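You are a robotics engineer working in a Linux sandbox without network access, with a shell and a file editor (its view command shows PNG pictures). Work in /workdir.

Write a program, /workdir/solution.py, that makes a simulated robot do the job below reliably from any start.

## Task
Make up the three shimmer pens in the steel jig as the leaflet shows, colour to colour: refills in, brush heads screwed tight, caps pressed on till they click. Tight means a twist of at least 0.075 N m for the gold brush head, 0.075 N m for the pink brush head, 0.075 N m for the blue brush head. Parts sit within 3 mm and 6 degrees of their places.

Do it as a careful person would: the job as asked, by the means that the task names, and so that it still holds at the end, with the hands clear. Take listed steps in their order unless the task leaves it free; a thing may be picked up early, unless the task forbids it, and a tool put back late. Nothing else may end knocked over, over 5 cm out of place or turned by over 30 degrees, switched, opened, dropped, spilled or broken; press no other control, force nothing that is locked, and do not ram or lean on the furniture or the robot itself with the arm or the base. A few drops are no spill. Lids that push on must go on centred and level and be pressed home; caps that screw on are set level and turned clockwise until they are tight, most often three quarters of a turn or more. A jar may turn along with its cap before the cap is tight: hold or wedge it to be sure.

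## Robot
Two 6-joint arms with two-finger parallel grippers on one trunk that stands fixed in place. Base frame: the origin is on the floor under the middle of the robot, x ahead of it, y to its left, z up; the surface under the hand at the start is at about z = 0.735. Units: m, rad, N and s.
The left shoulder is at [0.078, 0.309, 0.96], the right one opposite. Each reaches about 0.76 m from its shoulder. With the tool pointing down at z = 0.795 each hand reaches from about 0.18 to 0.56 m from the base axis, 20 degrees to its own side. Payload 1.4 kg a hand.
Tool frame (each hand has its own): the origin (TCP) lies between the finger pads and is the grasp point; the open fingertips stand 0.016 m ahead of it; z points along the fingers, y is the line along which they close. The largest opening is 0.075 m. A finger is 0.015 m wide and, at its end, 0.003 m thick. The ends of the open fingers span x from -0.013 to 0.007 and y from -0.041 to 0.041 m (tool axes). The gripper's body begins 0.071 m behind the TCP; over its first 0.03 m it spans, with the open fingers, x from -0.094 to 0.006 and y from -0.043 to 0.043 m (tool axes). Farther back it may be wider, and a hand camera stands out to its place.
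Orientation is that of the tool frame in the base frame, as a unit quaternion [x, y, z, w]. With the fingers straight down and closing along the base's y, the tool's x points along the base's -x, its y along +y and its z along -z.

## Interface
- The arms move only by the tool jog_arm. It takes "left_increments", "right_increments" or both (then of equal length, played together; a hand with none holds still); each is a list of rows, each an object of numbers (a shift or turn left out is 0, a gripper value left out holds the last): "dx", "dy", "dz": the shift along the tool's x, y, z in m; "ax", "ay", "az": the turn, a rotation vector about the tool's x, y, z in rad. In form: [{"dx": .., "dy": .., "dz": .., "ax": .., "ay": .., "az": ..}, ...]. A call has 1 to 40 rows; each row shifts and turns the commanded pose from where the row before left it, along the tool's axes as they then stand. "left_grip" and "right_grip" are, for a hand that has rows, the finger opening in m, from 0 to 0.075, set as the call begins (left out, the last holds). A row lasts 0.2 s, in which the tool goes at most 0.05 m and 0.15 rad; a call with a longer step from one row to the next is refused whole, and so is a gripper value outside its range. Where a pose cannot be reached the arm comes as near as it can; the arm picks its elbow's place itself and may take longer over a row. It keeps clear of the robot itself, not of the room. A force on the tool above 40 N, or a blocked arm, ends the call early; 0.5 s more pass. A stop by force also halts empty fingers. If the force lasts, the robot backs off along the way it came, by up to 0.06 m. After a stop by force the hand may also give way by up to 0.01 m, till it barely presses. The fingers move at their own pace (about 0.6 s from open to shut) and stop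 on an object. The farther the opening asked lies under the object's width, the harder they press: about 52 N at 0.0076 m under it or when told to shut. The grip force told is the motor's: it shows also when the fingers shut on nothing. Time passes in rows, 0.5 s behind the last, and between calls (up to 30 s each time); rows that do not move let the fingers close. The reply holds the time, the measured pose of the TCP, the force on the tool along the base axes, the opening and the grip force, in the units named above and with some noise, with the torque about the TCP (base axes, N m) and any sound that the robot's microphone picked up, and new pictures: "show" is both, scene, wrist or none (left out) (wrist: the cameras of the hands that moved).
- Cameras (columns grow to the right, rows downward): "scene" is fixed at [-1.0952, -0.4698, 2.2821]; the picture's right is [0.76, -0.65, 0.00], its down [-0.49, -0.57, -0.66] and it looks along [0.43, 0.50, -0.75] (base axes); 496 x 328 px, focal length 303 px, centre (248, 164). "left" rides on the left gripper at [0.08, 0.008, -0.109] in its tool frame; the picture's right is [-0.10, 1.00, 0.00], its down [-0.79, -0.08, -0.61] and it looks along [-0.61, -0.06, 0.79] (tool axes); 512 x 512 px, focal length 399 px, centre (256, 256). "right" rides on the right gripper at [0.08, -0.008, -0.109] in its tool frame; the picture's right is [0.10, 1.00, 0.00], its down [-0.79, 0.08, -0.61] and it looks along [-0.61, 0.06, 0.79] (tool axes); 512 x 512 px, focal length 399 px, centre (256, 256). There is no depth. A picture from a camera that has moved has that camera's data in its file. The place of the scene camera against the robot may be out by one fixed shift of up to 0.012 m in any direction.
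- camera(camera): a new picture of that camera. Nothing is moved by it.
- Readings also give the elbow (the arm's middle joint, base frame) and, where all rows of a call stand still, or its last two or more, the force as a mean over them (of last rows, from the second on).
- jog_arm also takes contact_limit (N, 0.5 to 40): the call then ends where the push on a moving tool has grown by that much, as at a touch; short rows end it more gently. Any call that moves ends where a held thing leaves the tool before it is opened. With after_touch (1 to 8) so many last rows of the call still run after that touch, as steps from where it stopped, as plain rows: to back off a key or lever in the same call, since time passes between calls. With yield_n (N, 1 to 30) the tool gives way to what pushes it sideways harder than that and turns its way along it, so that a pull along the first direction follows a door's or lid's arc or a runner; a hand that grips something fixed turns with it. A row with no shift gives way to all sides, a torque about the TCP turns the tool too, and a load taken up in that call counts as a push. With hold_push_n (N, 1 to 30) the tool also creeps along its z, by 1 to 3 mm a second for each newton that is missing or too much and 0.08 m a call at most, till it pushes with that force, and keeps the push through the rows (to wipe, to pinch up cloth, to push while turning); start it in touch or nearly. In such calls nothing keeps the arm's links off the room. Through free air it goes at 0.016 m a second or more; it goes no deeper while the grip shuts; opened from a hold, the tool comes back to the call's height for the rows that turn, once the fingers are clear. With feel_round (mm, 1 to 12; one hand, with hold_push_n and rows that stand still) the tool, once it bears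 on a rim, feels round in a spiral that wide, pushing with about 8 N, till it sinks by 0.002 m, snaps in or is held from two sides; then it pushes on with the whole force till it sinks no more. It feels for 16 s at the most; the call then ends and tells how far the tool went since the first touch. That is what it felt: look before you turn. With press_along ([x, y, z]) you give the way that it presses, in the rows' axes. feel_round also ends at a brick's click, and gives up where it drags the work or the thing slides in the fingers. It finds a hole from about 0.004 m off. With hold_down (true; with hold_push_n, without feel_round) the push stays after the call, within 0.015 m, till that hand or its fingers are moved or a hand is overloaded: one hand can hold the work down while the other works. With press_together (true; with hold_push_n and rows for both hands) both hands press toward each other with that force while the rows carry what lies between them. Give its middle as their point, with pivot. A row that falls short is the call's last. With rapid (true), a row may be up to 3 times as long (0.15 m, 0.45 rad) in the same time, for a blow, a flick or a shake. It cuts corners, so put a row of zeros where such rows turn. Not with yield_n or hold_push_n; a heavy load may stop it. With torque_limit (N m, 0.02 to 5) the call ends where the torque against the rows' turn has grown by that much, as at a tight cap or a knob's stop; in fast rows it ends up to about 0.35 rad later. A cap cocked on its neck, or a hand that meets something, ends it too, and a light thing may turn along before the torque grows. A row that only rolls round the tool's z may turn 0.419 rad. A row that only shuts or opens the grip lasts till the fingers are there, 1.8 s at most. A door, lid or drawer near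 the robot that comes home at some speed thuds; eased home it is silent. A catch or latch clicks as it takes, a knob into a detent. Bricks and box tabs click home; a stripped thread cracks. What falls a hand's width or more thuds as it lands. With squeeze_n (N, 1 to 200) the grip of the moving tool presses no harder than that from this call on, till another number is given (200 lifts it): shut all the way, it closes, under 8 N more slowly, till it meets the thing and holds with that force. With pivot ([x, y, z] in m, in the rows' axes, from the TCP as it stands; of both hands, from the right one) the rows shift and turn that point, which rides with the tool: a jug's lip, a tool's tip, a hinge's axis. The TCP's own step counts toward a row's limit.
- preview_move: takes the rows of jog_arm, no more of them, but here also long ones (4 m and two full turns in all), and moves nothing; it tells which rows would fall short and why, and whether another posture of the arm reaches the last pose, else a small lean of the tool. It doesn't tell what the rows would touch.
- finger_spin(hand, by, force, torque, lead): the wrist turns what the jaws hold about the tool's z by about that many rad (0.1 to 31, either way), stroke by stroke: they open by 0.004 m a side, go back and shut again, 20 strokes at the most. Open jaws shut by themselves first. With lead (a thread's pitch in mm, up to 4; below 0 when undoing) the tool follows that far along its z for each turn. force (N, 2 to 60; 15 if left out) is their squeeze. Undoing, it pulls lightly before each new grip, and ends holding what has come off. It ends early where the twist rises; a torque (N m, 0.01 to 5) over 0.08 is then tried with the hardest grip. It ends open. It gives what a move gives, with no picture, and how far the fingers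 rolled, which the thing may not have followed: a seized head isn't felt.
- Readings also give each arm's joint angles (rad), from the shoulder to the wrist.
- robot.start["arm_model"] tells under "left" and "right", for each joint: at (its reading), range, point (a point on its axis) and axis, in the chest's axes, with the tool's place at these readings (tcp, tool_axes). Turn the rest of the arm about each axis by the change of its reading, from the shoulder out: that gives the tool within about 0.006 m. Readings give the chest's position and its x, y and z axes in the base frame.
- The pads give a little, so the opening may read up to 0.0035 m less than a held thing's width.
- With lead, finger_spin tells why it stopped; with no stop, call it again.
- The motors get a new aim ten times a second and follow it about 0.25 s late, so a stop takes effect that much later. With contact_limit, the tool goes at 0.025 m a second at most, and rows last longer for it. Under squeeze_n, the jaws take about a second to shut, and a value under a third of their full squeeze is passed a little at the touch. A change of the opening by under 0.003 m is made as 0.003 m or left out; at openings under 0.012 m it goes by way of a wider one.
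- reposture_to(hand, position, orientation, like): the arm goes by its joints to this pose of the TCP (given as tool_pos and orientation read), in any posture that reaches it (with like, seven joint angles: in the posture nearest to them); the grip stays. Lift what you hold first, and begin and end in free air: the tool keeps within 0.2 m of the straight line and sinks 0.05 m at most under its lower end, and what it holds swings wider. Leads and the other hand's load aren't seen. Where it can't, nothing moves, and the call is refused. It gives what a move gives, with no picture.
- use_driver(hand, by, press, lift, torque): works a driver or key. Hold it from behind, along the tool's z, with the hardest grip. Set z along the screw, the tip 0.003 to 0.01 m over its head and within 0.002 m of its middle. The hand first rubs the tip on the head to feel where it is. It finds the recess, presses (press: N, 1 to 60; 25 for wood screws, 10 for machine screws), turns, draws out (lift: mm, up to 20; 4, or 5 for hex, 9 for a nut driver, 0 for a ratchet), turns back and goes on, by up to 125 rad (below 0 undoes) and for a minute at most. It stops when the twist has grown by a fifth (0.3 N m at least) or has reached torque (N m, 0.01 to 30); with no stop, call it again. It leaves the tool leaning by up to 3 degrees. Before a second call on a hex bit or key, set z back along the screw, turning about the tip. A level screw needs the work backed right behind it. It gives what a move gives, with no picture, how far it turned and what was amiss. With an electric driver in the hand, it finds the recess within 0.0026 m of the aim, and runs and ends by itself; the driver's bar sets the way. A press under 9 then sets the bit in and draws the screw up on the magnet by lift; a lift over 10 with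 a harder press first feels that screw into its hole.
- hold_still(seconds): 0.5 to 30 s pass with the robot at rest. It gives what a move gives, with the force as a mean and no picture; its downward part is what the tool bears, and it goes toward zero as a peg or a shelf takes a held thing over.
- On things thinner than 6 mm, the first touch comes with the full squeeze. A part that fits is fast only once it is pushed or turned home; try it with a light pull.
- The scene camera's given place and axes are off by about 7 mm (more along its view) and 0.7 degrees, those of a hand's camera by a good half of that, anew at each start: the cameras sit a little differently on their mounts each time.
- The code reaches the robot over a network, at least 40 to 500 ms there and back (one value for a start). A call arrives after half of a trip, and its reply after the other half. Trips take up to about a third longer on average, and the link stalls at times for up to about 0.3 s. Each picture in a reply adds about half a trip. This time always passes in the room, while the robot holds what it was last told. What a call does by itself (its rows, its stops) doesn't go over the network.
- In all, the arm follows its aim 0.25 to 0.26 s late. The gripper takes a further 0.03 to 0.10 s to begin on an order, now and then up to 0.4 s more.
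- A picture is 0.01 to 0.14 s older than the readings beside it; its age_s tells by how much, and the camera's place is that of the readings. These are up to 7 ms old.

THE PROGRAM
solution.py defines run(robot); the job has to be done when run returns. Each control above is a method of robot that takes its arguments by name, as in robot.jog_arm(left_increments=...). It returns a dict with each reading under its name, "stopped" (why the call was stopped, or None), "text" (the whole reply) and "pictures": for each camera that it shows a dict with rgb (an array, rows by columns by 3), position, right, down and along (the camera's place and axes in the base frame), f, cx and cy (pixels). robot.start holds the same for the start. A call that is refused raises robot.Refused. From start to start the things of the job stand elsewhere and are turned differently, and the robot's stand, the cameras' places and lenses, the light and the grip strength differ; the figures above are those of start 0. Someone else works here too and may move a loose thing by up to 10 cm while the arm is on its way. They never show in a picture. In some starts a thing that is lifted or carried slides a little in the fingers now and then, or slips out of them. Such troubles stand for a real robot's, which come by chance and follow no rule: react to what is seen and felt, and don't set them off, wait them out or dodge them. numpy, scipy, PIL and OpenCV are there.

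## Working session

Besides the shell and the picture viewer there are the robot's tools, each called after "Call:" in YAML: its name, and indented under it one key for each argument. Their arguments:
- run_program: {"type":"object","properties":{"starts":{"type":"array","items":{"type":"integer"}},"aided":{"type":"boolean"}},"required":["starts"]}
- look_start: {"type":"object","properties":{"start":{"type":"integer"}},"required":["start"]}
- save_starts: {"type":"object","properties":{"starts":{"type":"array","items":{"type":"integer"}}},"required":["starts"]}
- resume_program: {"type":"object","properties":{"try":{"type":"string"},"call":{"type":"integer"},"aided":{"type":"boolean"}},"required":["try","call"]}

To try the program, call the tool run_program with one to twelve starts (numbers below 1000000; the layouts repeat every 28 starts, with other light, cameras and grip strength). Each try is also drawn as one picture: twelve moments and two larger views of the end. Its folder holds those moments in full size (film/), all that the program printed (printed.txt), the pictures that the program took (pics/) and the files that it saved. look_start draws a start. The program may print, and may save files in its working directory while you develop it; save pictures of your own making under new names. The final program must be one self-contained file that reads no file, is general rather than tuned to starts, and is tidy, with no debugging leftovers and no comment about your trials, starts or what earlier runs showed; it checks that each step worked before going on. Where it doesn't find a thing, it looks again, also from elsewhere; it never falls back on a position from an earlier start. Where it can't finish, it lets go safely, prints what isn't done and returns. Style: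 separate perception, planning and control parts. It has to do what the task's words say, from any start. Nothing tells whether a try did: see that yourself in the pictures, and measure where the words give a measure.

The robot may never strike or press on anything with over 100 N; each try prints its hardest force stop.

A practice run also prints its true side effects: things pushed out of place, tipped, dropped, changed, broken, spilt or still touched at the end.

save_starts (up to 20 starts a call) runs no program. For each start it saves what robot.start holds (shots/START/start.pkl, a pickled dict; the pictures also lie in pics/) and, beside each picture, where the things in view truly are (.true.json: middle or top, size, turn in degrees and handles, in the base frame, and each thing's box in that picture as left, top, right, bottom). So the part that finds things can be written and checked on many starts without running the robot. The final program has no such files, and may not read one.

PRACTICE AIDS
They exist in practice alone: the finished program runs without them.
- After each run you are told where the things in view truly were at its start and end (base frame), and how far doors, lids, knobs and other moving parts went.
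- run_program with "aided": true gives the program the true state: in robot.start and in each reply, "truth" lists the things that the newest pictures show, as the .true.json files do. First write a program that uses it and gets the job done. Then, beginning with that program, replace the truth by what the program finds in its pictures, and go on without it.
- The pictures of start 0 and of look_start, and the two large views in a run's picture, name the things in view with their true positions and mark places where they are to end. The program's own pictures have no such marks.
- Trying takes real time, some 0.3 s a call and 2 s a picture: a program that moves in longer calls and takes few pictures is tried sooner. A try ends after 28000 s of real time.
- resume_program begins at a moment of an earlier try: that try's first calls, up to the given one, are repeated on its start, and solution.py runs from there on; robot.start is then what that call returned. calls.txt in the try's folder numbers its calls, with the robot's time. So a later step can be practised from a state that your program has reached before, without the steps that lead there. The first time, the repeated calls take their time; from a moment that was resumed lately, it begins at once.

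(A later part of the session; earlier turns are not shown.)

View /tmp/m.png

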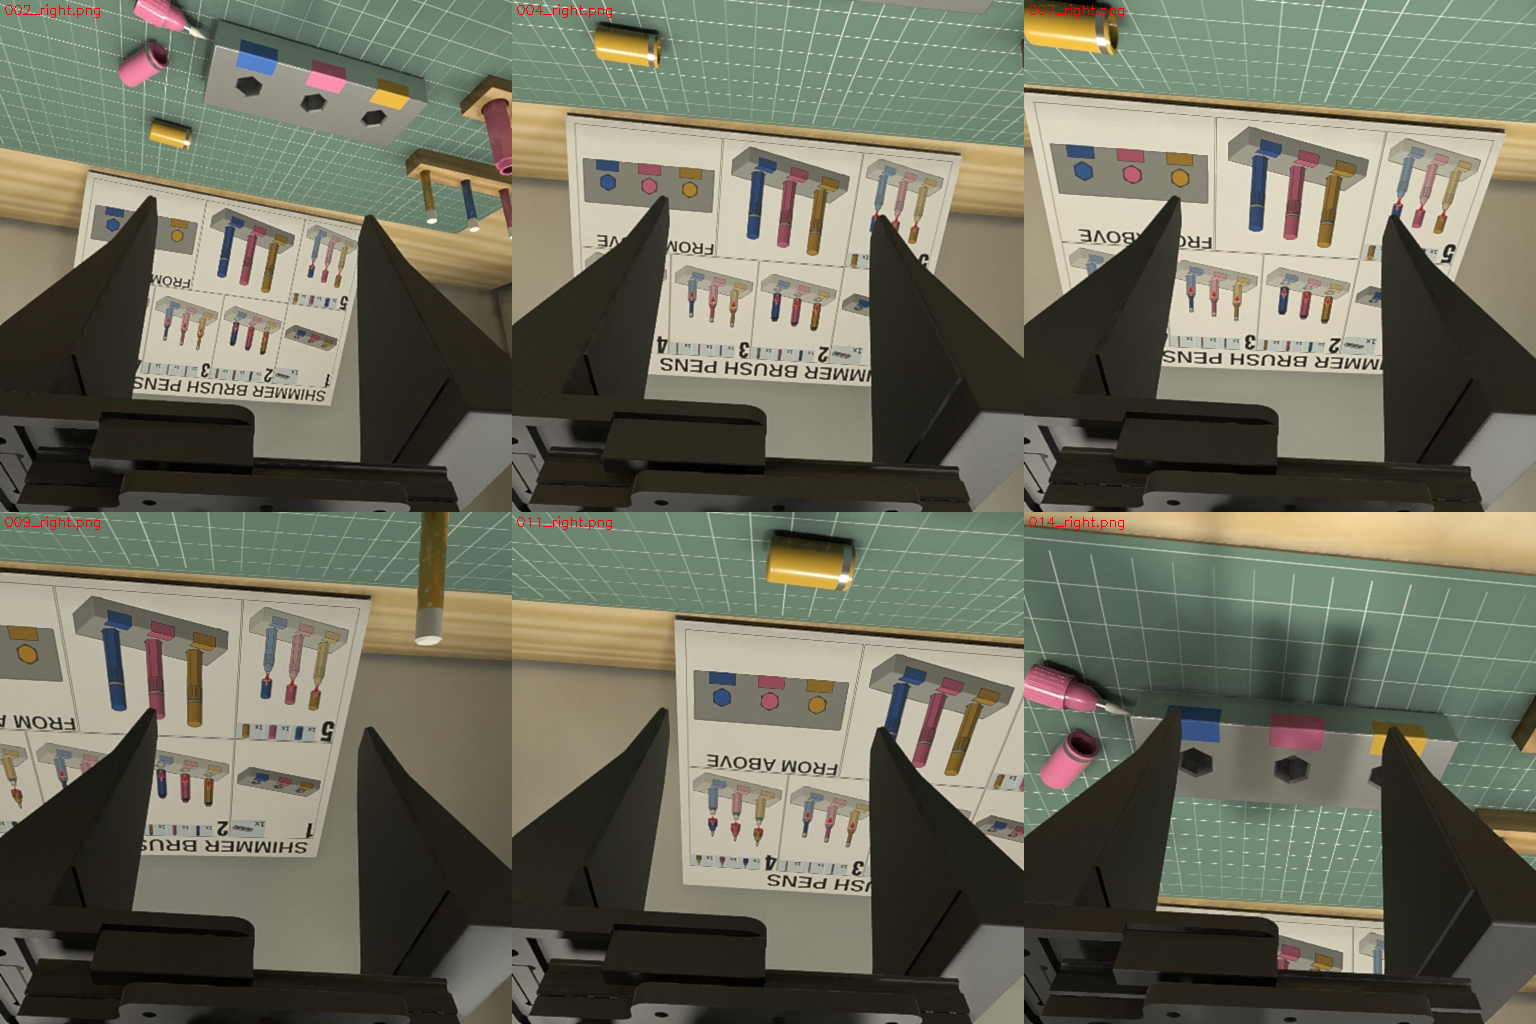

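View /tmp/m2.png

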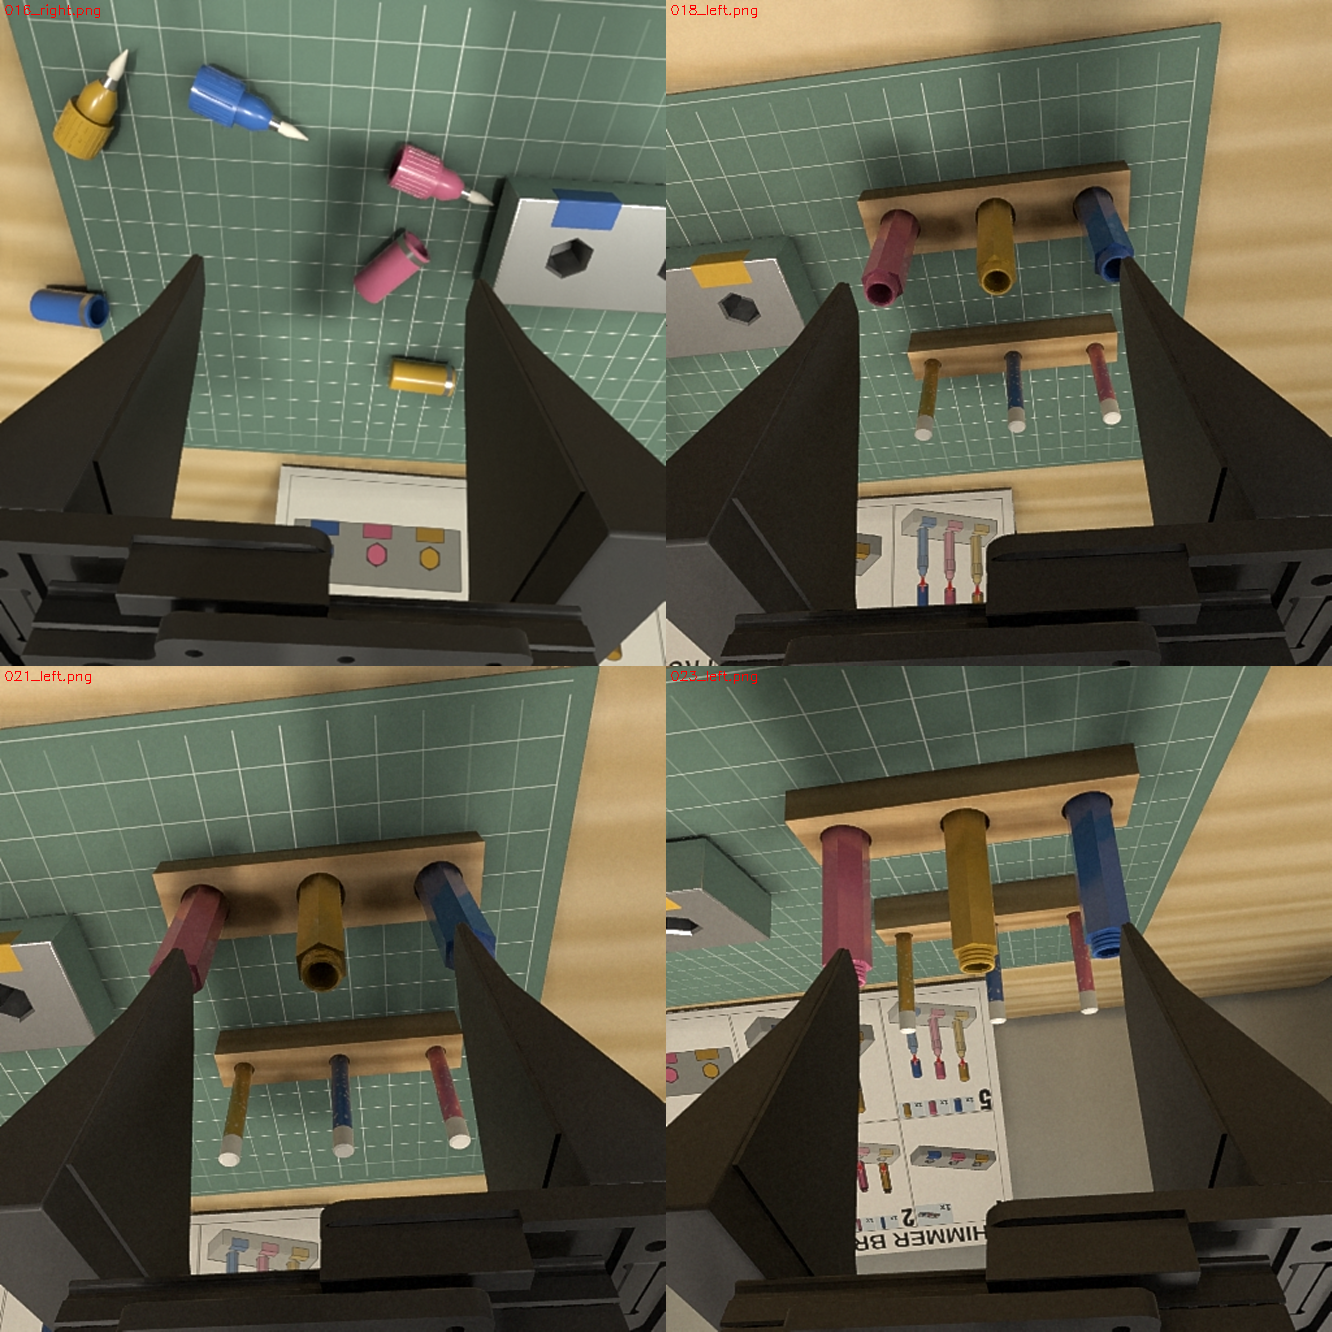

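View /workdir/runs/004_start0/film.png

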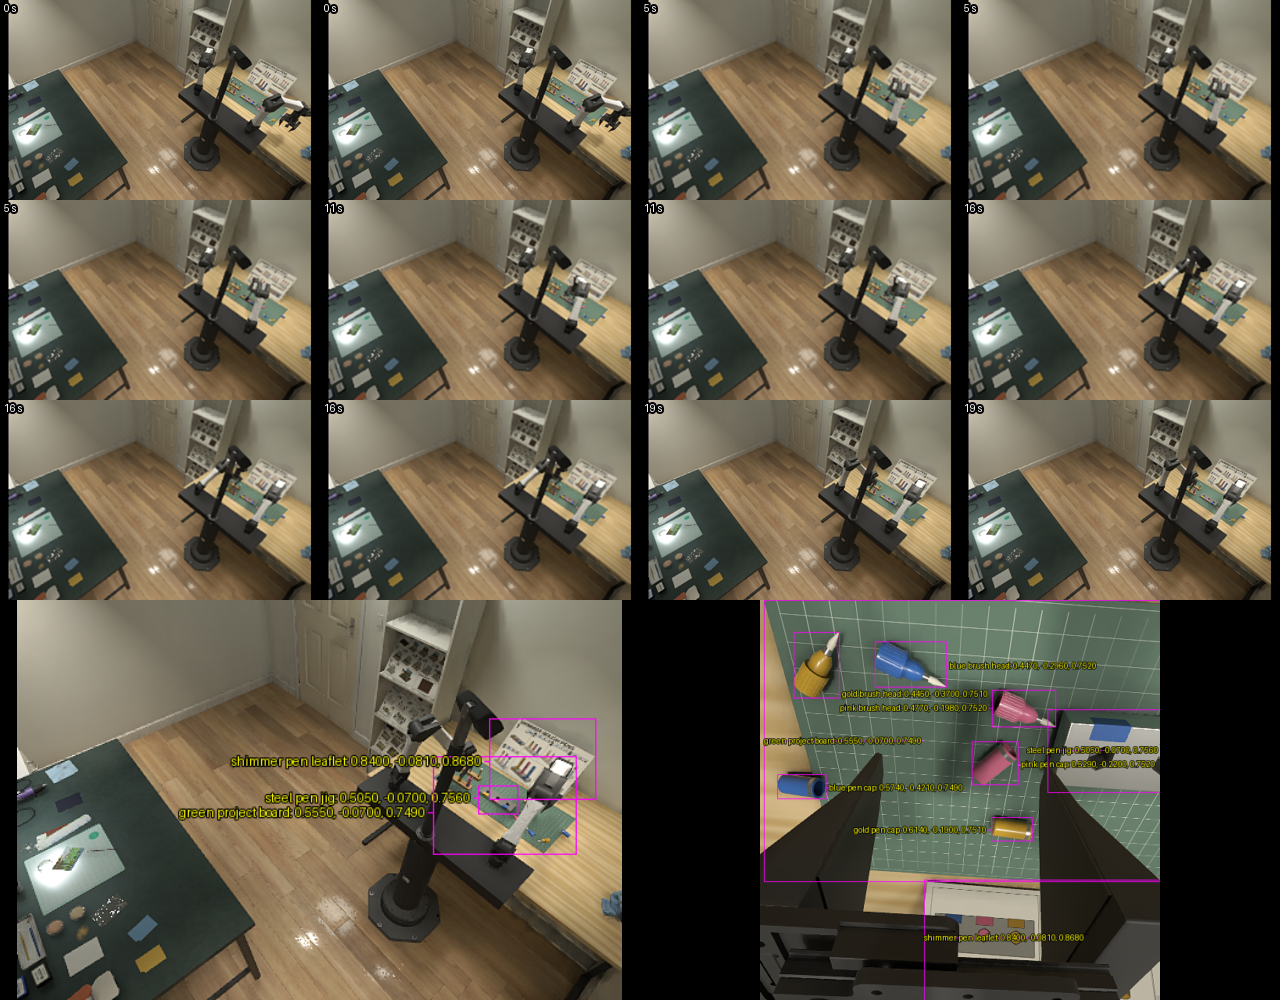

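```bash
cd /workdir; python3 -c "
import cv2,numpy as np
P='runs/004_start0/pics/'
a=cv2.imread(P+'009_right.png')[50:360,0:380][::-1,::-1]
b=cv2.imread(P+'011_right.png')[90:400,132:512][::-1,::-1]
c=cv2.imread(P+'004_right.png')[100:410,60:440][::-1,::-1]
d=cv2.imread(P+'016_right.png')[0:310,10:390][::-1,::-1]
M=np.vstack([np.hstack([a,b]),np.hstack([c,d])])
cv2.imwrite('/tmp/m.png',cv2.resize(M,None,fx=2.4,fy=2.4,interpolation=cv2.INTER_CUBIC))
import pickle
l=pickle.load(open('runs/004_start0/log.pkl','rb'))
print(l[1]['truth']); print({k:v for k,v in l[1]['pictures']['right'].items() if k!='rgb'})
"
```

```text
[{'name': 'gold pen barrel', 'centre': [0.47, 0.15, 0.783], 'size': [0.018, 0.021, 0.085], 'yaw': -90.0, 'tilt': 0, 'foot_top_z': [0.741, 0.826]}, {'name': 'blue pen barrel', 'centre': [0.47, 0.205, 0.783], 'size': [0.018, 0.021, 0.085], 'yaw': -90.0, 'tilt': 0, 'foot_top_z': [0.741, 0.826]}, {'name': 'gold pen cap', 'centre': [0.614, -0.19, 0.751], 'size': [0.022, 0.022, 0.043], 'yaw': 175.0, 'tilt': 90, 'foot_top_z': [0.738, 0.765]}, {'name': 'steel pen jig', 'centre': [0.505, -0.07, 0.756], 'size': [0.19, 0.064, 0.03], 'yaw': -90.0, 'tilt': 0, 'foot_top_z': [0.741, 0.771]}, {'name': 'green project board', 'centre': [0.555, -0.07, 0.749], 'size': [0.68, 0.33, 0.028], 'yaw': -90.0, 'tilt': 0, 'foot_top_z': [0.735, 0.763]}, {'name': 'shimmer pen leaflet', 'centre': [0.84, -0.081, 0.868], 'size': [0.42, 0.193, 0.265], 'yaw': -92.0, 'tilt': 0, 'foot_top_z': [0.735, 1.0]}]
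{'position': array([ 0.3602, -0.098 ,  0.952 ]), 'right': array([-0.0939,  0.9931, -0.0697]), 'down': array([0.2372, 0.0903, 0.9673]), 'along': array([ 0.9669,  0.0743, -0.244 ]), 'f': 399.1, 'cx': 256.0, 'cy': 256.0, 'age_s': 0.016}
```

View /tmp/m.png

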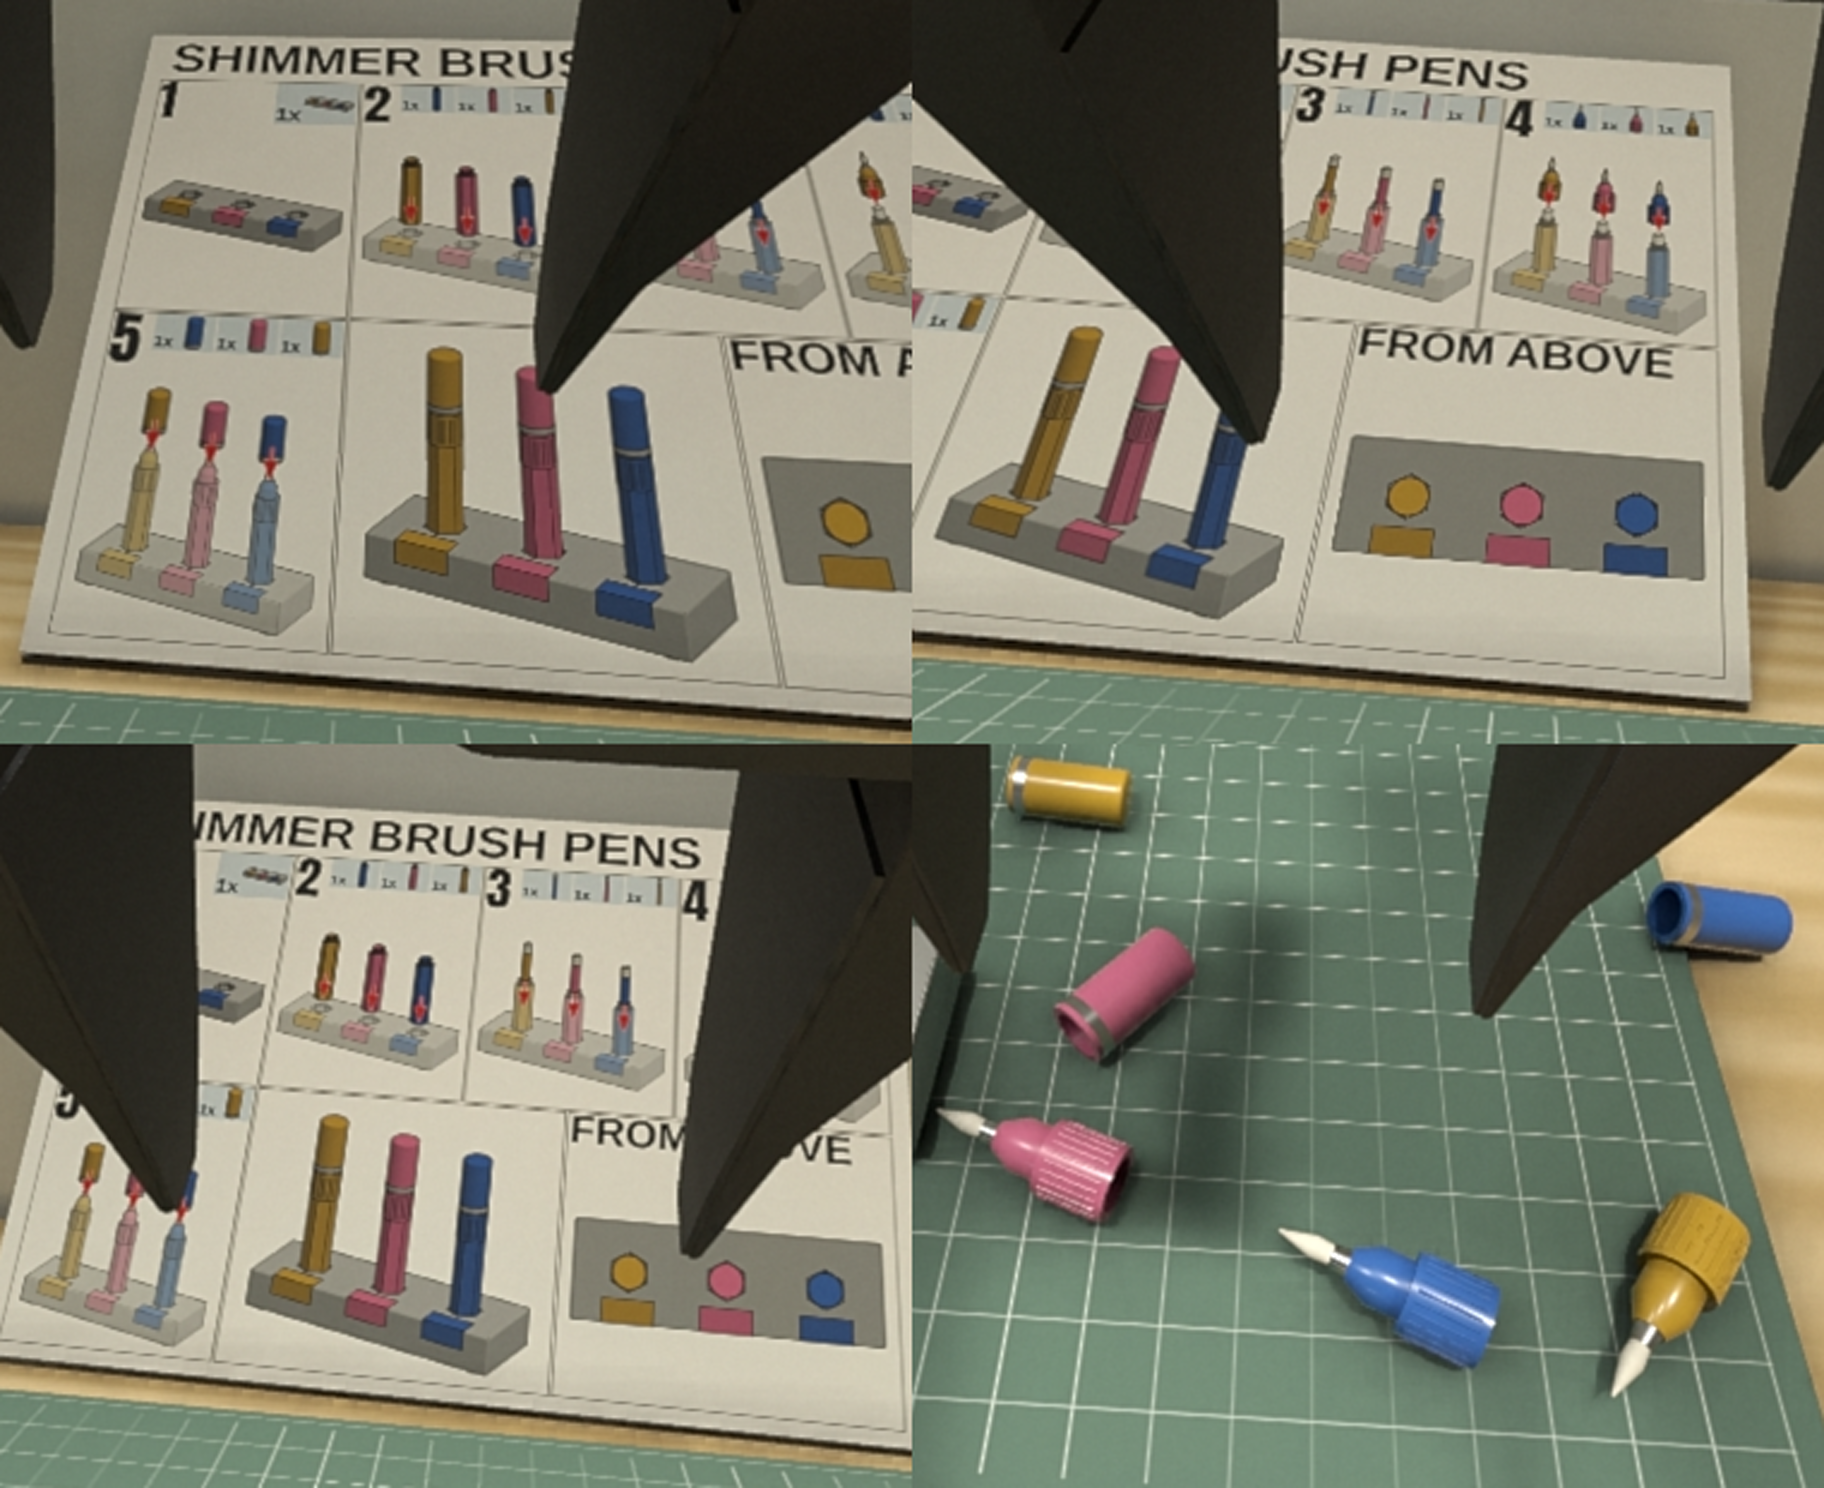

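```bash
cd /workdir; cat > dev/kin.py <<'E'
import numpy as np, pickle
from scipy.spatial.transform import Rotation as Rot
np.set_printoptions(precision=4, suppress=True, linewidth=170)
DOWN = np.array([[-1,0,0],[0,1,0],[0,0,-1.]])
def skew(v): return np.array([[0,-v[2],v[1]],[v[2],0,-v[0]],[-v[1],v[0],0]])
def rot(v):
    a=np.sqrt(v[0]*v[0]+v[1]*v[1]+v[2]*v[2])
    if a<1e-12: return np.eye(3)
    K=skew(np.asarray(v)/a); return np.eye(3)+np.sin(a)*K+(1-np.cos(a))*K@K
def logr(R): return Rot.from_matrix(R).as_rotvec()
def Rz(a): return rot([0,0,a])
def Ry(a): return rot([0,a,0])
def Rx(a): return rot([a,0,0])
def pose(p,R):
    T=np.eye(4); T[:3,:3]=R; T[:3,3]=p; return T
IDX=[0,1,3,4,5,6]
class Kin:
    def __init__(s,start,side):
        m=start['arm_model'][side]
        s.at=np.array(m['at'])[IDX]; s.rng=np.array(m['range'])[IDX]
        s.pt=np.array(m['point'])[IDX]+np.round(start['chest position'],2)
        s.ax=np.array(m['axis'])[IDX]; s.ax/=np.linalg.norm(s.ax,axis=1)[:,None]
        s.T0=pose(np.array(m['tcp'])+np.round(start['chest position'],2),Rot.from_matrix(np.array(m['tool_axes']).T).as_matrix())
    def chain(s,q):
        R=np.eye(3); t=np.zeros(3); P=[];A=[]
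        for i in range(6):
            P.append(R@s.pt[i]+t); A.append(R@s.ax[i])
            r=rot(s.ax[i]*(q[i]-s.at[i]))
            t=t+R@(s.pt[i]-r@s.pt[i]); R=R@r
        return pose(t,R)@s.T0,np.array(P),np.array(A)
    def fk(s,q): return s.chain(q)[0]
    def jac(s,q):
        T,P,A=s.chain(q)
        return T,np.vstack([np.cross(A,T[:3,3]-P).T,A.T])
    def ik(s,T,q,it=40):
        q=np.array(q,float)
        for _ in range(it):
            Tc,J=s.jac(q)
            e=np.r_[T[:3,3]-Tc[:3,3],0.3*logr(T[:3,:3]@Tc[:3,:3].T)]
            if np.linalg.norm(e)<1e-6: break
            J[3:]*=0.3
            d=np.linalg.solve(J.T@J+1e-6*np.eye(6)+0.02*(e@e)*np.eye(6),J.T@e)
            q=np.clip(q+d*min(1,0.5/np.abs(d).max()),s.rng[:,0],s.rng[:,1])
            q[2]=max(q[2],0.3)
        return q,np.linalg.norm(e)
def meas(r,side):
    return pose(r[side+'_tool_pos'],Rot.from_quat(r[side+'_orientation']).as_matrix())
def qof(r,side): return np.array(r[side+'_joint angles'])[IDX]
def row(Ta,Tb):
    D=np.linalg.inv(Ta)@Tb; v=logr(D[:3,:3])
    return dict(dx=float(D[0,3]),dy=float(D[1,3]),dz=float(D[2,3]),ax=float(v[0]),ay=float(v[1]),az=float(v[2]))
class JArm:
    def __init__(s,robot,side,log):
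        s.robot,s.side,s.log=robot,side,log
        s.k=Kin(robot.start,side); s.qc=s.k.at.copy(); s.last=robot.start
    def goq(s,q,dq=0.08,still=0,grip=None,**kw):
        q=np.array(q,float)
        n=max(1,int(np.ceil(np.abs(q-s.qc).max()/dq)))
        while True:
            Ts=[s.k.fk(s.qc+(q-s.qc)*i/n) for i in range(n+1)]
            rows=[row(a,b) for a,b in zip(Ts,Ts[1:])]
            if all(np.linalg.norm([r['dx'],r['dy'],r['dz']])<0.045 and np.linalg.norm([r['ax'],r['ay'],r['az']])<0.14 for r in rows): break
            n+=1
        rows+=[dict(dx=0.)]*still
        if grip is not None: kw[s.side+'_grip']=grip
        for i in range(0,len(rows),40):
            s.last=s.robot.jog_arm(**{s.side+'_increments':rows[i:i+40]},**kw)
        s.qc=q; s.log.append((s.side,q.copy(),s.last))
        return s.last
    def go(s,p,R,**kw):
        q,e=s.k.ik(pose(p,R),s.qc)
        if e>1e-3: print('unreach',p,e)
        return s.goq(q,**kw)
E
cat > dev/e2.py <<'E'
def run(robot):
    log=[]
    A=JArm(robot,'right',log)
    print(robot.preview_move(right_increments=[dict(dx=0.01)])['text'])
    print(robot.preview_move(right_increments=[dict(dx=-0.6)]))
    A.go([0.45,-0.2,0.95],Ry(-0.4)@DOWN,still=3)
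    q0=A.qc.copy()
    for j in range(6):
        amp=[0.06,0.06,0.06,0.12,0.12,0.12][j]
        for f in [1,0.8,0.6,0.4,0.2,0,-0.2,-0.4,-0.6,-1,-0.6,-0.4,-0.2,0]:
            q=q0.copy(); q[j]+=amp*f
            r=A.goq(q,still=3)
            qm=qof(r,'right'); T,J=A.k.jac(qm)
            tau=J.T@np.r_[r['right_ft_force'],r['right_ft_torque']]
            print(j,f,r['time_s'],'q-q0',(qm-q0)*1000,'e %.0f'%((q-qm)[j]*1000),'tau',np.round(tau,2),'fkerr',np.round((T-meas(r,'right'))[:3,3]*1000,1))
    print(r['text'])
    pickle.dump(log,open('log.pkl','wb'))
E
cat dev/kin.py dev/e2.py > solution.py
```

```text
(no output)
```

Call:
run_program:
  starts: [0]

```text
start 0: the program ran to its end; ended at 124 s after 87 calls; force stops 0; side effects: none; picture: runs/005_start0/film.png
truly, at the start (base frame, m): gold pen barrel middle [0.47, 0.15, 0.783], turned -90.0 degrees; blue pen barrel middle [0.47, 0.205, 0.783], turned -90.0 degrees; gold brush head middle [0.445, -0.37, 0.751], turned -128.0 degrees; pink brush head middle [0.477, -0.198, 0.752], turned 161.0 degrees; blue pen cap middle [0.574, -0.421, 0.749], turned -140.0 degrees; blue t-shirt middle [0.391, -0.806, 0.765], its own corners (two of the hem, then the upper outer ends) [[0.359, -0.818, 0.744], [0.385, -0.825, 0.736], [0.449, -0.893, 0.736], [0.364, -0.707, 0.737]], the middle of its top edge [0.435, -0.79, 0.737], 21% lying open
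truly, at the end (base frame, m): gold pen barrel middle [0.47, 0.15, 0.783], turned -90.0 degrees; blue pen barrel middle [0.47, 0.205, 0.783], turned -90.0 degrees; gold pen cap middle [0.614, -0.19, 0.751], turned 175.0 degrees; pink pen cap middle [0.529, -0.22, 0.752], turned 50.0 degrees; blue pen cap middle [0.574, -0.421, 0.749], turned -140.0 degrees; steel pen jig middle [0.505, -0.07, 0.756], turned -90.0 degrees; green project board middle [0.555, -0.07, 0.749], turned -90.0 degrees; shimmer pen leaflet middle [0.84, -0.081, 0.868], turned -92.0 degrees
 0.1 ] fkerr [-0.5 -0.3 -0.5]
5 0.4 109.5 q-q0 [ -1.8989  -4.0483  -8.1758  -1.0977 -10.7012  58.2694] e -10 tau [ 0.04 -0.75 -0.93 -0.43 -0.13  0.14] fkerr [-0.5  0.2 -0.3]
5 0.2 110.9 q-q0 [ -1.8989  -4.0483  -8.1758  -1.0977 -10.7012  37.2694] e -13 tau [-0.38 -0.11  0.25  0.27  0.06  0.05] fkerr [-0.3 -0.3 -0.5]
5 0 112.3 q-q0 [ -2.8989  -4.0483  -8.1758  -1.0977 -10.7012   6.2694] e -6 tau [-0.09 -0.58 -0.27  0.09 -0.01  0.04] fkerr [-0.4  0.  -0.4]
5 -0.2 113.7 q-q0 [ -1.8989  -4.0483  -8.1758  -1.0977 -10.7012 -14.7306] e -9 tau [-0.02 -0.23 -0.4  -0.26 -0.07  0.06] fkerr [-0.2 -0.  -0.2]
5 -0.4 115.1 q-q0 [ -1.8989  -4.0483  -8.1758  -1.0977  -8.7012 -37.7306] e -10 tau [ 0.1  -0.51 -0.38 -0.05 -0.1   0.08] fkerr [-0.2  0.  -0.1]
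5 -0.6 116.5 q-q0 [ -1.8989  -4.0483  -8.1758  -1.0977  -8.7012 -58.7306] e -13 tau [ 0.    0.16  0.35  0.21 -0.09  0.04] fkerr [-0.4 -0.3 -0.1]
5 -1 118.0 q-q0 [  -1.8989   -4.0483   -8.1758   -1.0977   -8.7012 -110.7306] e -9 tau [ 0.08 -0.31 -0.2  -0.03 -0.1   0.11] fkerr [-0.4  0.1 -0.1]
5 -0.6 119.4 q-q0 [ -1.8989  -4.0483  -8.1758  -1.0977  -6.7012 -80.7306] e 9 tau [-0.22  0.08  0.39  0.29  0.04 -0.08] fkerr [-0.2 -0.2 -0.1]
5 -0.4 120.8 q-q0 [ -1.8989  -4.0483  -8.1758  -1.0977  -6.7012 -59.7306] e 12 tau [-0.14 -0.31 -0.22 -0.02  0.05 -0.07] fkerr [ 0.  -0.3  0.2]
5 -0.2 122.3 q-q0 [ -1.8989  -4.0483  -8.1758  -1.0977  -6.7012 -35.7306] e 12 tau [-0.02 -0.38 -0.43 -0.19 -0.02 -0.05] fkerr [-0.  -0.3  0.2]
5 0 123.7 q-q0 [ -1.8989  -4.0483  -8.1758  -1.0977  -6.7012 -12.7306] e 13 tau [ 0.15  0.    0.4   0.34 -0.07 -0.06] fkerr [-0.1 -0.5  0.3]
time_s: 123.7
left_tool_pos: [0.2808, 0.4372, 0.9635]
left_orientation: [-0.004, 1.0, 0.001, -0.009]
left_ft_force: [0.3, 0.3, 0.8]
left_mean force: [0.1, 0.2, 0.33]
left_ft_torque: [0.0, 0.01, 0.05]
left_gripper_width: 0.0751
left_gripper_force: 0.0
left_joint angles: [-0.475, 0.115, 0.0, 1.773, 1.269, 1.58, -0.466]
left_elbow: [0.105, 0.3231, 1.2221]
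right_tool_pos: [0.4523, -0.1991, 0.9538]
right_orientation: [-0.006, 0.979, 0.004, 0.204]
right_ft_force: [-1.6, -0.2, -0.1]
right_mean force: [-1.44, -0.99, 0.23]
right_ft_torque: [0.02, -0.04, 0.07]
right_gripper_width: 0.0751
right_gripper_force: 0.1
right_joint angles: [0.265, 0.304, 0.0, 1.585, 0.852, 1.667, 0.234]
right_elbow: [0.156, -0.2741, 1.212]
right joints allow a turn about the tool's z of: [1.745, -2.443]
chest position: [-0.0001, -0.0002, 0.9599]
chest axes: [[1.0, 0.0, 0.0], [0.0, 1.0, 0.0], [0.0, 0.0, 1.0]]
```

```bash
cd /workdir; head -75 runs/005_start0/printed.txt | cut -c1-600 | sed 's/fkerr.*//' | sed -E 's/(\.[0-9])[0-9]+/\1/g'
```

```text
every row is in reach
{'stopped': None, 'text': 'right hand would fall short: row 1 (row 1: joint 4 at its end (1 is at the shoulder); short by 0.4 m and 0.0 rad; no clear posture reaches the last pose from here)', 'right hand would fall short': 'row 1 (row 1: joint 4 at its end (1 is at the shoulder); short by 0.4 m and 0.0 rad; no clear posture reaches the last pose from here)', 'pictures': {}}
0 1 5.4 q-q0 [ 56.1 -15.0  13.8  10.9  -6.7  -7.7] e 4 tau [-0.2 -0.1  1.1  1.1  0.0 -0.1] 
0 0.8 6.8 q-q0 [ 52.1 -15.0  13.8   6.9  -6.7  -7.7] e -4 tau [ 0.1  0.1  0.6  0.5 -0.0 -0.0] 
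0 0.6 8.2 q-q0 [ 44.1 -15.0  12.8   6.9  -4.7  -7.7] e -8 tau [ 0.3  0.6  1.8  1.4 -0.1 -0.0] 
0 0.4 9.7 q-q0 [ 31.1 -15.0  12.8   6.9  -4.7  -7.7] e -7 tau [ 0.1  0.9  1.8  1.2 -0.1 -0.0] 
0 0.2 11.1 q-q0 [ 19.1 -13.0  12.8   6.9  -4.7  -7.7] e -7 tau [ 0.2  0.4  1.5  1.2 -0.1 -0.0] 
0 0 12.5 q-q0 [  9.1 -13.0  10.8   6.9  -3.7  -5.7] e -9 tau [ 0.5  0.5  1.5  1.1 -0.2 -0.0] 
0 -0.2 13.9 q-q0 [ -8.8 -13.0  10.8   6.9  -4.7  -5.7] e -3 tau [ 0.0  0.8   2.3  1.7 -0.0 -0.0] 
0 -0.4 15.4 q-q0 [-16.8 -13.0  10.8   6.9  -4.7  -5.7] e -7 tau [ 0.6  0.9   2.3  1.7  -0.2 -0.0] 
0 -0.6 16.8 q-q0 [-25.8 -13.0   8.8   6.9  -3.7  -5.7] e -10 tau [ 0.4  0.7  2.2  1.6 -0.2 -0.0] 
0 -1 18.2 q-q0 [-57.8 -11.0   8.8   6.9  -3.7  -5.7] e -2 tau [ 0.0  0.7  2.2  1.6 -0.0 -0.0] 
0 -0.6 19.6 q-q0 [-41.8 -11.0   8.8   6.9  -3.7  -5.7] e 6 tau [-0.0  0.6  2.2  1.6  0.0 -0.0] 
0 -0.4 21.0 q-q0 [-29.8 -10.0   6.8   6.9  -3.7  -5.7] e 6 tau [-0.5  1.4  3.4  2.3  0.2 -0.2] 
0 -0.2 22.4 q-q0 [-18.8 -10.0   6.8   6.9  -3.7  -5.7] e 7 tau [-0.2  1.    2.4  1.7  0.0 -0.1] 
0 0 23.9 q-q0 [ -4.8 -10.0   6.8   6.9  -3.7  -5.7] e 5 tau [-0.3  1.1  3.0  2.1  0.1  -0.1] 
1 1 25.3 q-q0 [-4.8 47.9  3.8  8.9 -3.7 -5.7] e 12 tau [-0.5  0.4  1.8  1.4  0.2 -0.1] 
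1 0.8 26.7 q-q0 [-4.8 47.9  3.8  8.9 -3.7 -5.7] e 0 tau [-0.4  1.0  1.9  1.1  0.1 -0.1] 
1 0.6 28.1 q-q0 [-2.8 47.9  3.8  6.9 -3.7 -5.7] e -12 tau [-0.2  0.4  0.4  0.2   0.0 -0.1 ] 
1 0.4 29.5 q-q0 [-4.8 45.9  3.8  8.9 -3.7 -5.7] e -22 tau [-0.4   1.4  1.5  0.6   0.1 -0.0] 
1 0.2 30.9 q-q0 [-4.8 42.9  3.8  6.9 -3.7 -5.7] e -31 tau [-0.2  0.9  0.3 -0.2  0.0 -0.0] 
1 0 32.3 q-q0 [-4.8 24.9  3.8  6.9 -3.7 -5.7] e -25 tau [-0.1  0.4 -0.0 -0.2  0.0 -0.0] 
1 -0.2 33.8 q-q0 [-4.8 12.9  3.8  6.9 -3.7 -5.7] e -25 tau [-0.3  0.8  0.0 -0.4  0.1 -0.0] 
1 -0.4 35.2 q-q0 [-4.8  7.9  3.8  6.9 -4.7 -5.7] e -32 tau [-0.2  1.1  0.5 -0.1  0.0 -0.0] 
1 -0.6 36.6 q-q0 [ -4.8 -15.0   5.8   5.9  -4.7  -5.7] e -21 tau [-0.3  0.5 -0.4 -0.7  0.1 -0.0] 
1 -1 38.0 q-q0 [ -2.8 -37.0   5.8   5.9  -4.7  -5.7] e -23 tau [-0.6  0.8  0.5 -0.0  0.2  -0.0] 
1 -0.6 39.5 q-q0 [ -2.8 -37.0   3.8   5.9  -4.7  -5.7] e 1 tau [-0.4  0.0 -0.0 -0.0  0.1 -0.0] 
1 -0.4 40.9 q-q0 [ -2.8 -36.0   3.8   5.9  -4.7  -5.7] e 12 tau [ 0.1  0.3  1.1  0.9 -0.0 -0.0] 
1 -0.2 42.3 q-q0 [ -4.8 -27.0   3.8   5.9  -4.7  -5.7] e 15 tau [ 0.1  0.3  1.4  1.2 -0.0 -0.0] 
1 0 43.7 q-q0 [ -2.8 -11.0   1.8   6.9  -3.7  -5.7] e 11 tau [-0.5  0.2  1.1  0.9  0.2 -0.1] 
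2 1 45.1 q-q0 [ -2.8 -11.0  41.8   5.9  -3.7  -5.7] e 18 tau [-0.2 -1.4 -1.4 -0.4  0.1 -0.0] 
2 0.8 46.5 q-q0 [ -2.8 -11.0  41.8   5.9  -4.7  -5.7] e 6 tau [-0.0 -0.1  0.4  0.4  0.0 -0.0] 
2 0.6 48.0 q-q0 [ -2.8 -11.0  41.8   5.9  -3.7  -5.7] e -6 tau [ 0.0  0.4  1.6  1.3  -0.0 -0.0] 
2 0.4 49.4 q-q0 [ -2.8 -11.0  40.8   5.9  -3.7  -5.7] e -17 tau [-0.2  1.2  2.4   1.5  0.1  -0.1] 
2 0.2 50.8 q-q0 [ -2.8 -11.0  22.8   5.9  -3.7  -5.7] e -11 tau [-0.2   0.9  2.2  1.5  0.0 -0.1] 
2 0 52.2 q-q0 [ -2.8 -10.0  12.8   5.9  -3.7  -5.7] e -13 tau [ 0.0  0.9  2.3  1.6 -0.0 -0.0] 
2 -0.2 53.7 q-q0 [ -2.8 -10.0  -3.1   3.9  -3.7  -5.7] e -9 tau [-0.2  0.4  1.5  1.1  0.1 -0.1 ] 
2 -0.4 55.1 q-q0 [ -2.8 -10.0 -13.1   5.9  -3.7  -5.7] e -11 tau [-0.2  0.9  2.6  1.9  0.0 -0.0] 
2 -0.6 56.5 q-q0 [ -2.8 -10.0 -31.1   5.9  -4.7  -5.7] e -5 tau [-0.0  0.5  1.6  1.2  0.0 -0.0] 
2 -1 57.9 q-q0 [ -2.8  -8.0 -52.1   3.9  -3.7  -5.7] e -8 tau [-0.2  0.8  2.3  1.7  0.0 -0.0] 
2 -0.6 59.3 q-q0 [ -2.8  -8.0 -52.1   3.9  -3.7  -5.7] e 16 tau [-0.4 -0.8 -0.5 -0.0  0.1 -0.0] 
2 -0.4 60.7 q-q0 [ -2.8  -8.0 -45.1   3.9  -4.7  -5.7] e 21 tau [ 0.5  -1.6 -1.6 -0.5 -0.1  0.0] 
2 -0.2 62.1 q-q0 [ -2.8  -8.0 -24.1   3.9  -4.7  -5.7] e 12 tau [-0.3 -0.8 -0.9 -0.3  0.1 -0.0] 
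2 0 63.5 q-q0 [ -2.8  -8.0 -22.1   5.9  -3.7  -5.7] e 22 tau [ 0.0 -0.5 -0.1  0.1 -0.0 -0.0] 
3 1 65.2 q-q0 [ -2.8  -8.0 -17.1 115.9  -3.7  -5.7] e 4 tau [-0.1 -0.4  -0.2 -0.0  0.0 -0.0] 
3 0.8 66.6 q-q0 [ -2.8  -8.0 -17.1 111.9  -3.7  -7.7] e -16 tau [-0.0 -0.8 -1.3 -0.6 -0.0  0.0] 
3 0.6 68.0 q-q0 [ -2.8  -8.0 -17.1  88.9  -3.7  -5.7] e -17 tau [ 0.0 -0.4 -0.2  0.1 -0.0 -0.0] 
3 0.4 69.5 q-q0 [ -2.8  -8.0 -17.1  62.9  -3.7  -5.7] e -15 tau [ 0.   -0.5 -0.3  0.0  0.   -0.0] 
3 0.2 70.9 q-q0 [ -2.8  -8.0 -13.1  34.9  -3.7  -5.7] e -11 tau [-0.1  -0.9 -1.3 -0.6  0.0  0.0] 
3 0 72.3 q-q0 [ -2.8  -8.0 -13.1  19.9  -3.7  -5.7] e -20 tau [-0.0 -0.3 -0.0  0.2   0.0 -0.0] 
3 -0.2 73.7 q-q0 [ -2.8  -8.0 -13.1 -10.0  -4.7  -5.7] e -14 tau [-0.0 -0.7 -0.8  -0.2  0.0 -0.0] 
3 -0.4 75.1 q-q0 [ -2.8  -6.0 -13.1 -24.0  -3.7  -5.7] e -24 tau [-0.1  0.3  1.0  0.8  0.0 -0.0] 
3 -0.6 76.5 q-q0 [ -1.8  -6.0 -13.1 -52.0  -3.7  -5.7] e -20 tau [-0.3  -0.3 -0.0  0.2  0.1 -0.0] 
3 -1 78.0 q-q0 [  -2.8   -6.0  -13.1 -101.0   -4.7   -5.7] e -19 tau [-0.0 -0.7  -0.3  0.1  0.0 -0.0] 
3 -0.6 79.4 q-q0 [ -2.8  -6.0 -13.1 -78.0  -3.7  -5.7] e 6 tau [-0.4 -0.3  0.4  0.5  0.2  -0.1] 
3 -0.4 80.8 q-q0 [ -2.8  -6.0 -13.1 -55.0  -3.7  -5.7] e 7 tau [ 0.2 -0.3  0.2  0.3 -0.1  0.0] 
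3 -0.2 82.2 q-q0 [ -2.8  -6.0 -12.1 -38.0  -3.7  -5.7] e 14 tau [ 0.2  -0.4 -0.4 -0.1 -0.0  0.0] 
3 0 83.6 q-q0 [ -1.8  -6.0 -12.1  -8.0  -3.7  -5.7] e 8 tau [-0.3 -0.4 -0.3 -0.1   0.1 -0.0] 
4 1 85.2 q-q0 [ -2.8  -6.0 -12.1  -3.0 106.2  -5.7] e 14 tau [ 0.0  0.0  0.3  0.2 -0.0 -0.0] 
4 0.8 86.6 q-q0 [ -1.8  -6.0 -12.1  -3.0 104.2  -5.7] e -8 tau [-0.0 -0.7 -0.8 -0.3  0.1 -0.0] 
4 0.6 88.0 q-q0 [ -1.8  -6.0 -12.1  -3.0  80.2  -5.7] e -8 tau [-0.2 -1.0 -1.1 -0.4  0.2 -0.0] 
4 0.4 89.4 q-q0 [ -1.8  -6.0 -12.1  -3.0  56.2  -5.7] e -8 tau [ 0.1 -0.9 -0.8 -0.2  0.0 -0.0] 
4 0.2 90.8 q-q0 [ -1.8  -6.0 -12.1  -3.0  35.2  -5.7] e -11 tau [ 0.1 -0.6 -0.4 -0.0  0.0 -0.0] 
4 0 92.2 q-q0 [ -1.8  -6.0 -10.1  -1.0  10.2  -5.7] e -10 tau [ 0.2 -0.5 -0.5  -0.1 -0.0 -0.0] 
4 -0.2 93.6 q-q0 [ -1.8  -6.0 -12.1  -1.0 -13.7  -5.7] e -10 tau [-0.2 -0.2  0.0  0.1  0.1 -0.0] 
4 -0.4 95.1 q-q0 [ -1.8  -6.0 -10.1  -1.0 -41.7  -5.7] e -6 tau [-0.1 -1.0 -0.9 -0.3   0.1 -0.0] 
4 -0.6 96.5 q-q0 [ -1.8  -6.0 -10.1  -1.0 -60.7  -5.7] e -11 tau [-0.1 -0.9 -0.5  0.0  0.1 -0.0] 
4 -1 97.9 q-q0 [  -1.8   -4.0  -10.1   -1.0 -109.7   -5.7] e -10 tau [-0.0 -1.1  -1.3 -0.5  0.0 -0.0] 
4 -0.6 99.3 q-q0 [ -1.8  -4.0 -10.1  -1.0 -78.7  -5.7] e 7 tau [ 0.0 -0.6 -0.4 -0.0 -0.0 -0.0] 
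4 -0.4 100.7 q-q0 [ -2.8  -4.0 -10.1  -1.0 -62.7  -5.7] e 15 tau [ 0.3 -0.6 -0.4 -0.1 -0.1 -0.  ] 
4 -0.2 102.1 q-q0 [ -1.8  -4.0 -10.1  -1.0 -32.7  -5.7] e 9 tau [-0.0 -0.9 -0.0  0.4 -0.0 -0.0] 
4 0 103.5 q-q0 [ -2.8  -4.0 -10.1  -1.0 -15.7  -5.7] e 16 tau [-0.1  -0.1  0.0  0.1  -0.0 -0.0] 
5 1 105.2 q-q0 [ -2.8  -4.0 -10.1  -1.0 -11.7 109.2] e 11 tau [ 0.0 -0.7 -0.3  0.1 -0.   -0.1] 
5 0.8 106.6 q-q0 [ -1.8  -4.0 -10.1  -1.0 -11.7 107.2] e -11 tau [-0.2  0.0  0.5  0.4 -0.0  0.0] 
5 0.6 108.0 q-q0 [ -2.8  -4.0  -8.1  -1.0 -10.7  83.2] e -11 tau [-0.0 -0.6 -0.7 -0.2 -0.0  0.1 ] 
```

```bash
cd /workdir; cat > dev/ortho.py <<'E'
import numpy as np, cv2
def ortho(pic,z,x0,x1,y0,y1,res=0.0005):
    xs=np.arange(x1,x0,-res); ys=np.arange(y1,y0,-res)
    X,Y=np.meshgrid(xs,ys,indexing='ij')
    P=np.stack([X,Y,np.full_like(X,z)],-1)-pic['position']
    d=P@pic['along']; u=pic['f']*(P@pic['right'])/d+pic['cx']-0.5; v=pic['f']*(P@pic['down'])/d+pic['cy']-0.5
    u[d<=0]=-9
    return cv2.remap(pic['rgb'][...,::-1],u.astype('f4'),v.astype('f4'),cv2.INTER_CUBIC)
E
python3 -c "
import sys; sys.path.insert(0,'dev')
from ortho import *
import pickle
l=pickle.load(open('runs/004_start0/log.pkl','rb'))
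a=ortho(l[6]['pictures']['right'],0.741,0.35,0.76,-0.48,-0.05)
b=ortho(l[7]['pictures']['left'],0.741,0.35,0.76,-0.05,0.38)
cv2.imwrite('/tmp/m.png',np.hstack([b,a]))
im=l[8]['pictures']['left']['rgb'][...,::-1]
cv2.imwrite('/tmp/m2.png',np.hstack([cv2.resize(im[0:256,256:512],None,fx=3.5,fy=3.5,interpolation=cv2.INTER_NEAREST),cv2.resize(im[180:436,130:386],None,fx=3.5,fy=3.5,interpolation=cv2.INTER_NEAREST)]))
"
```

```text
(no output)
```

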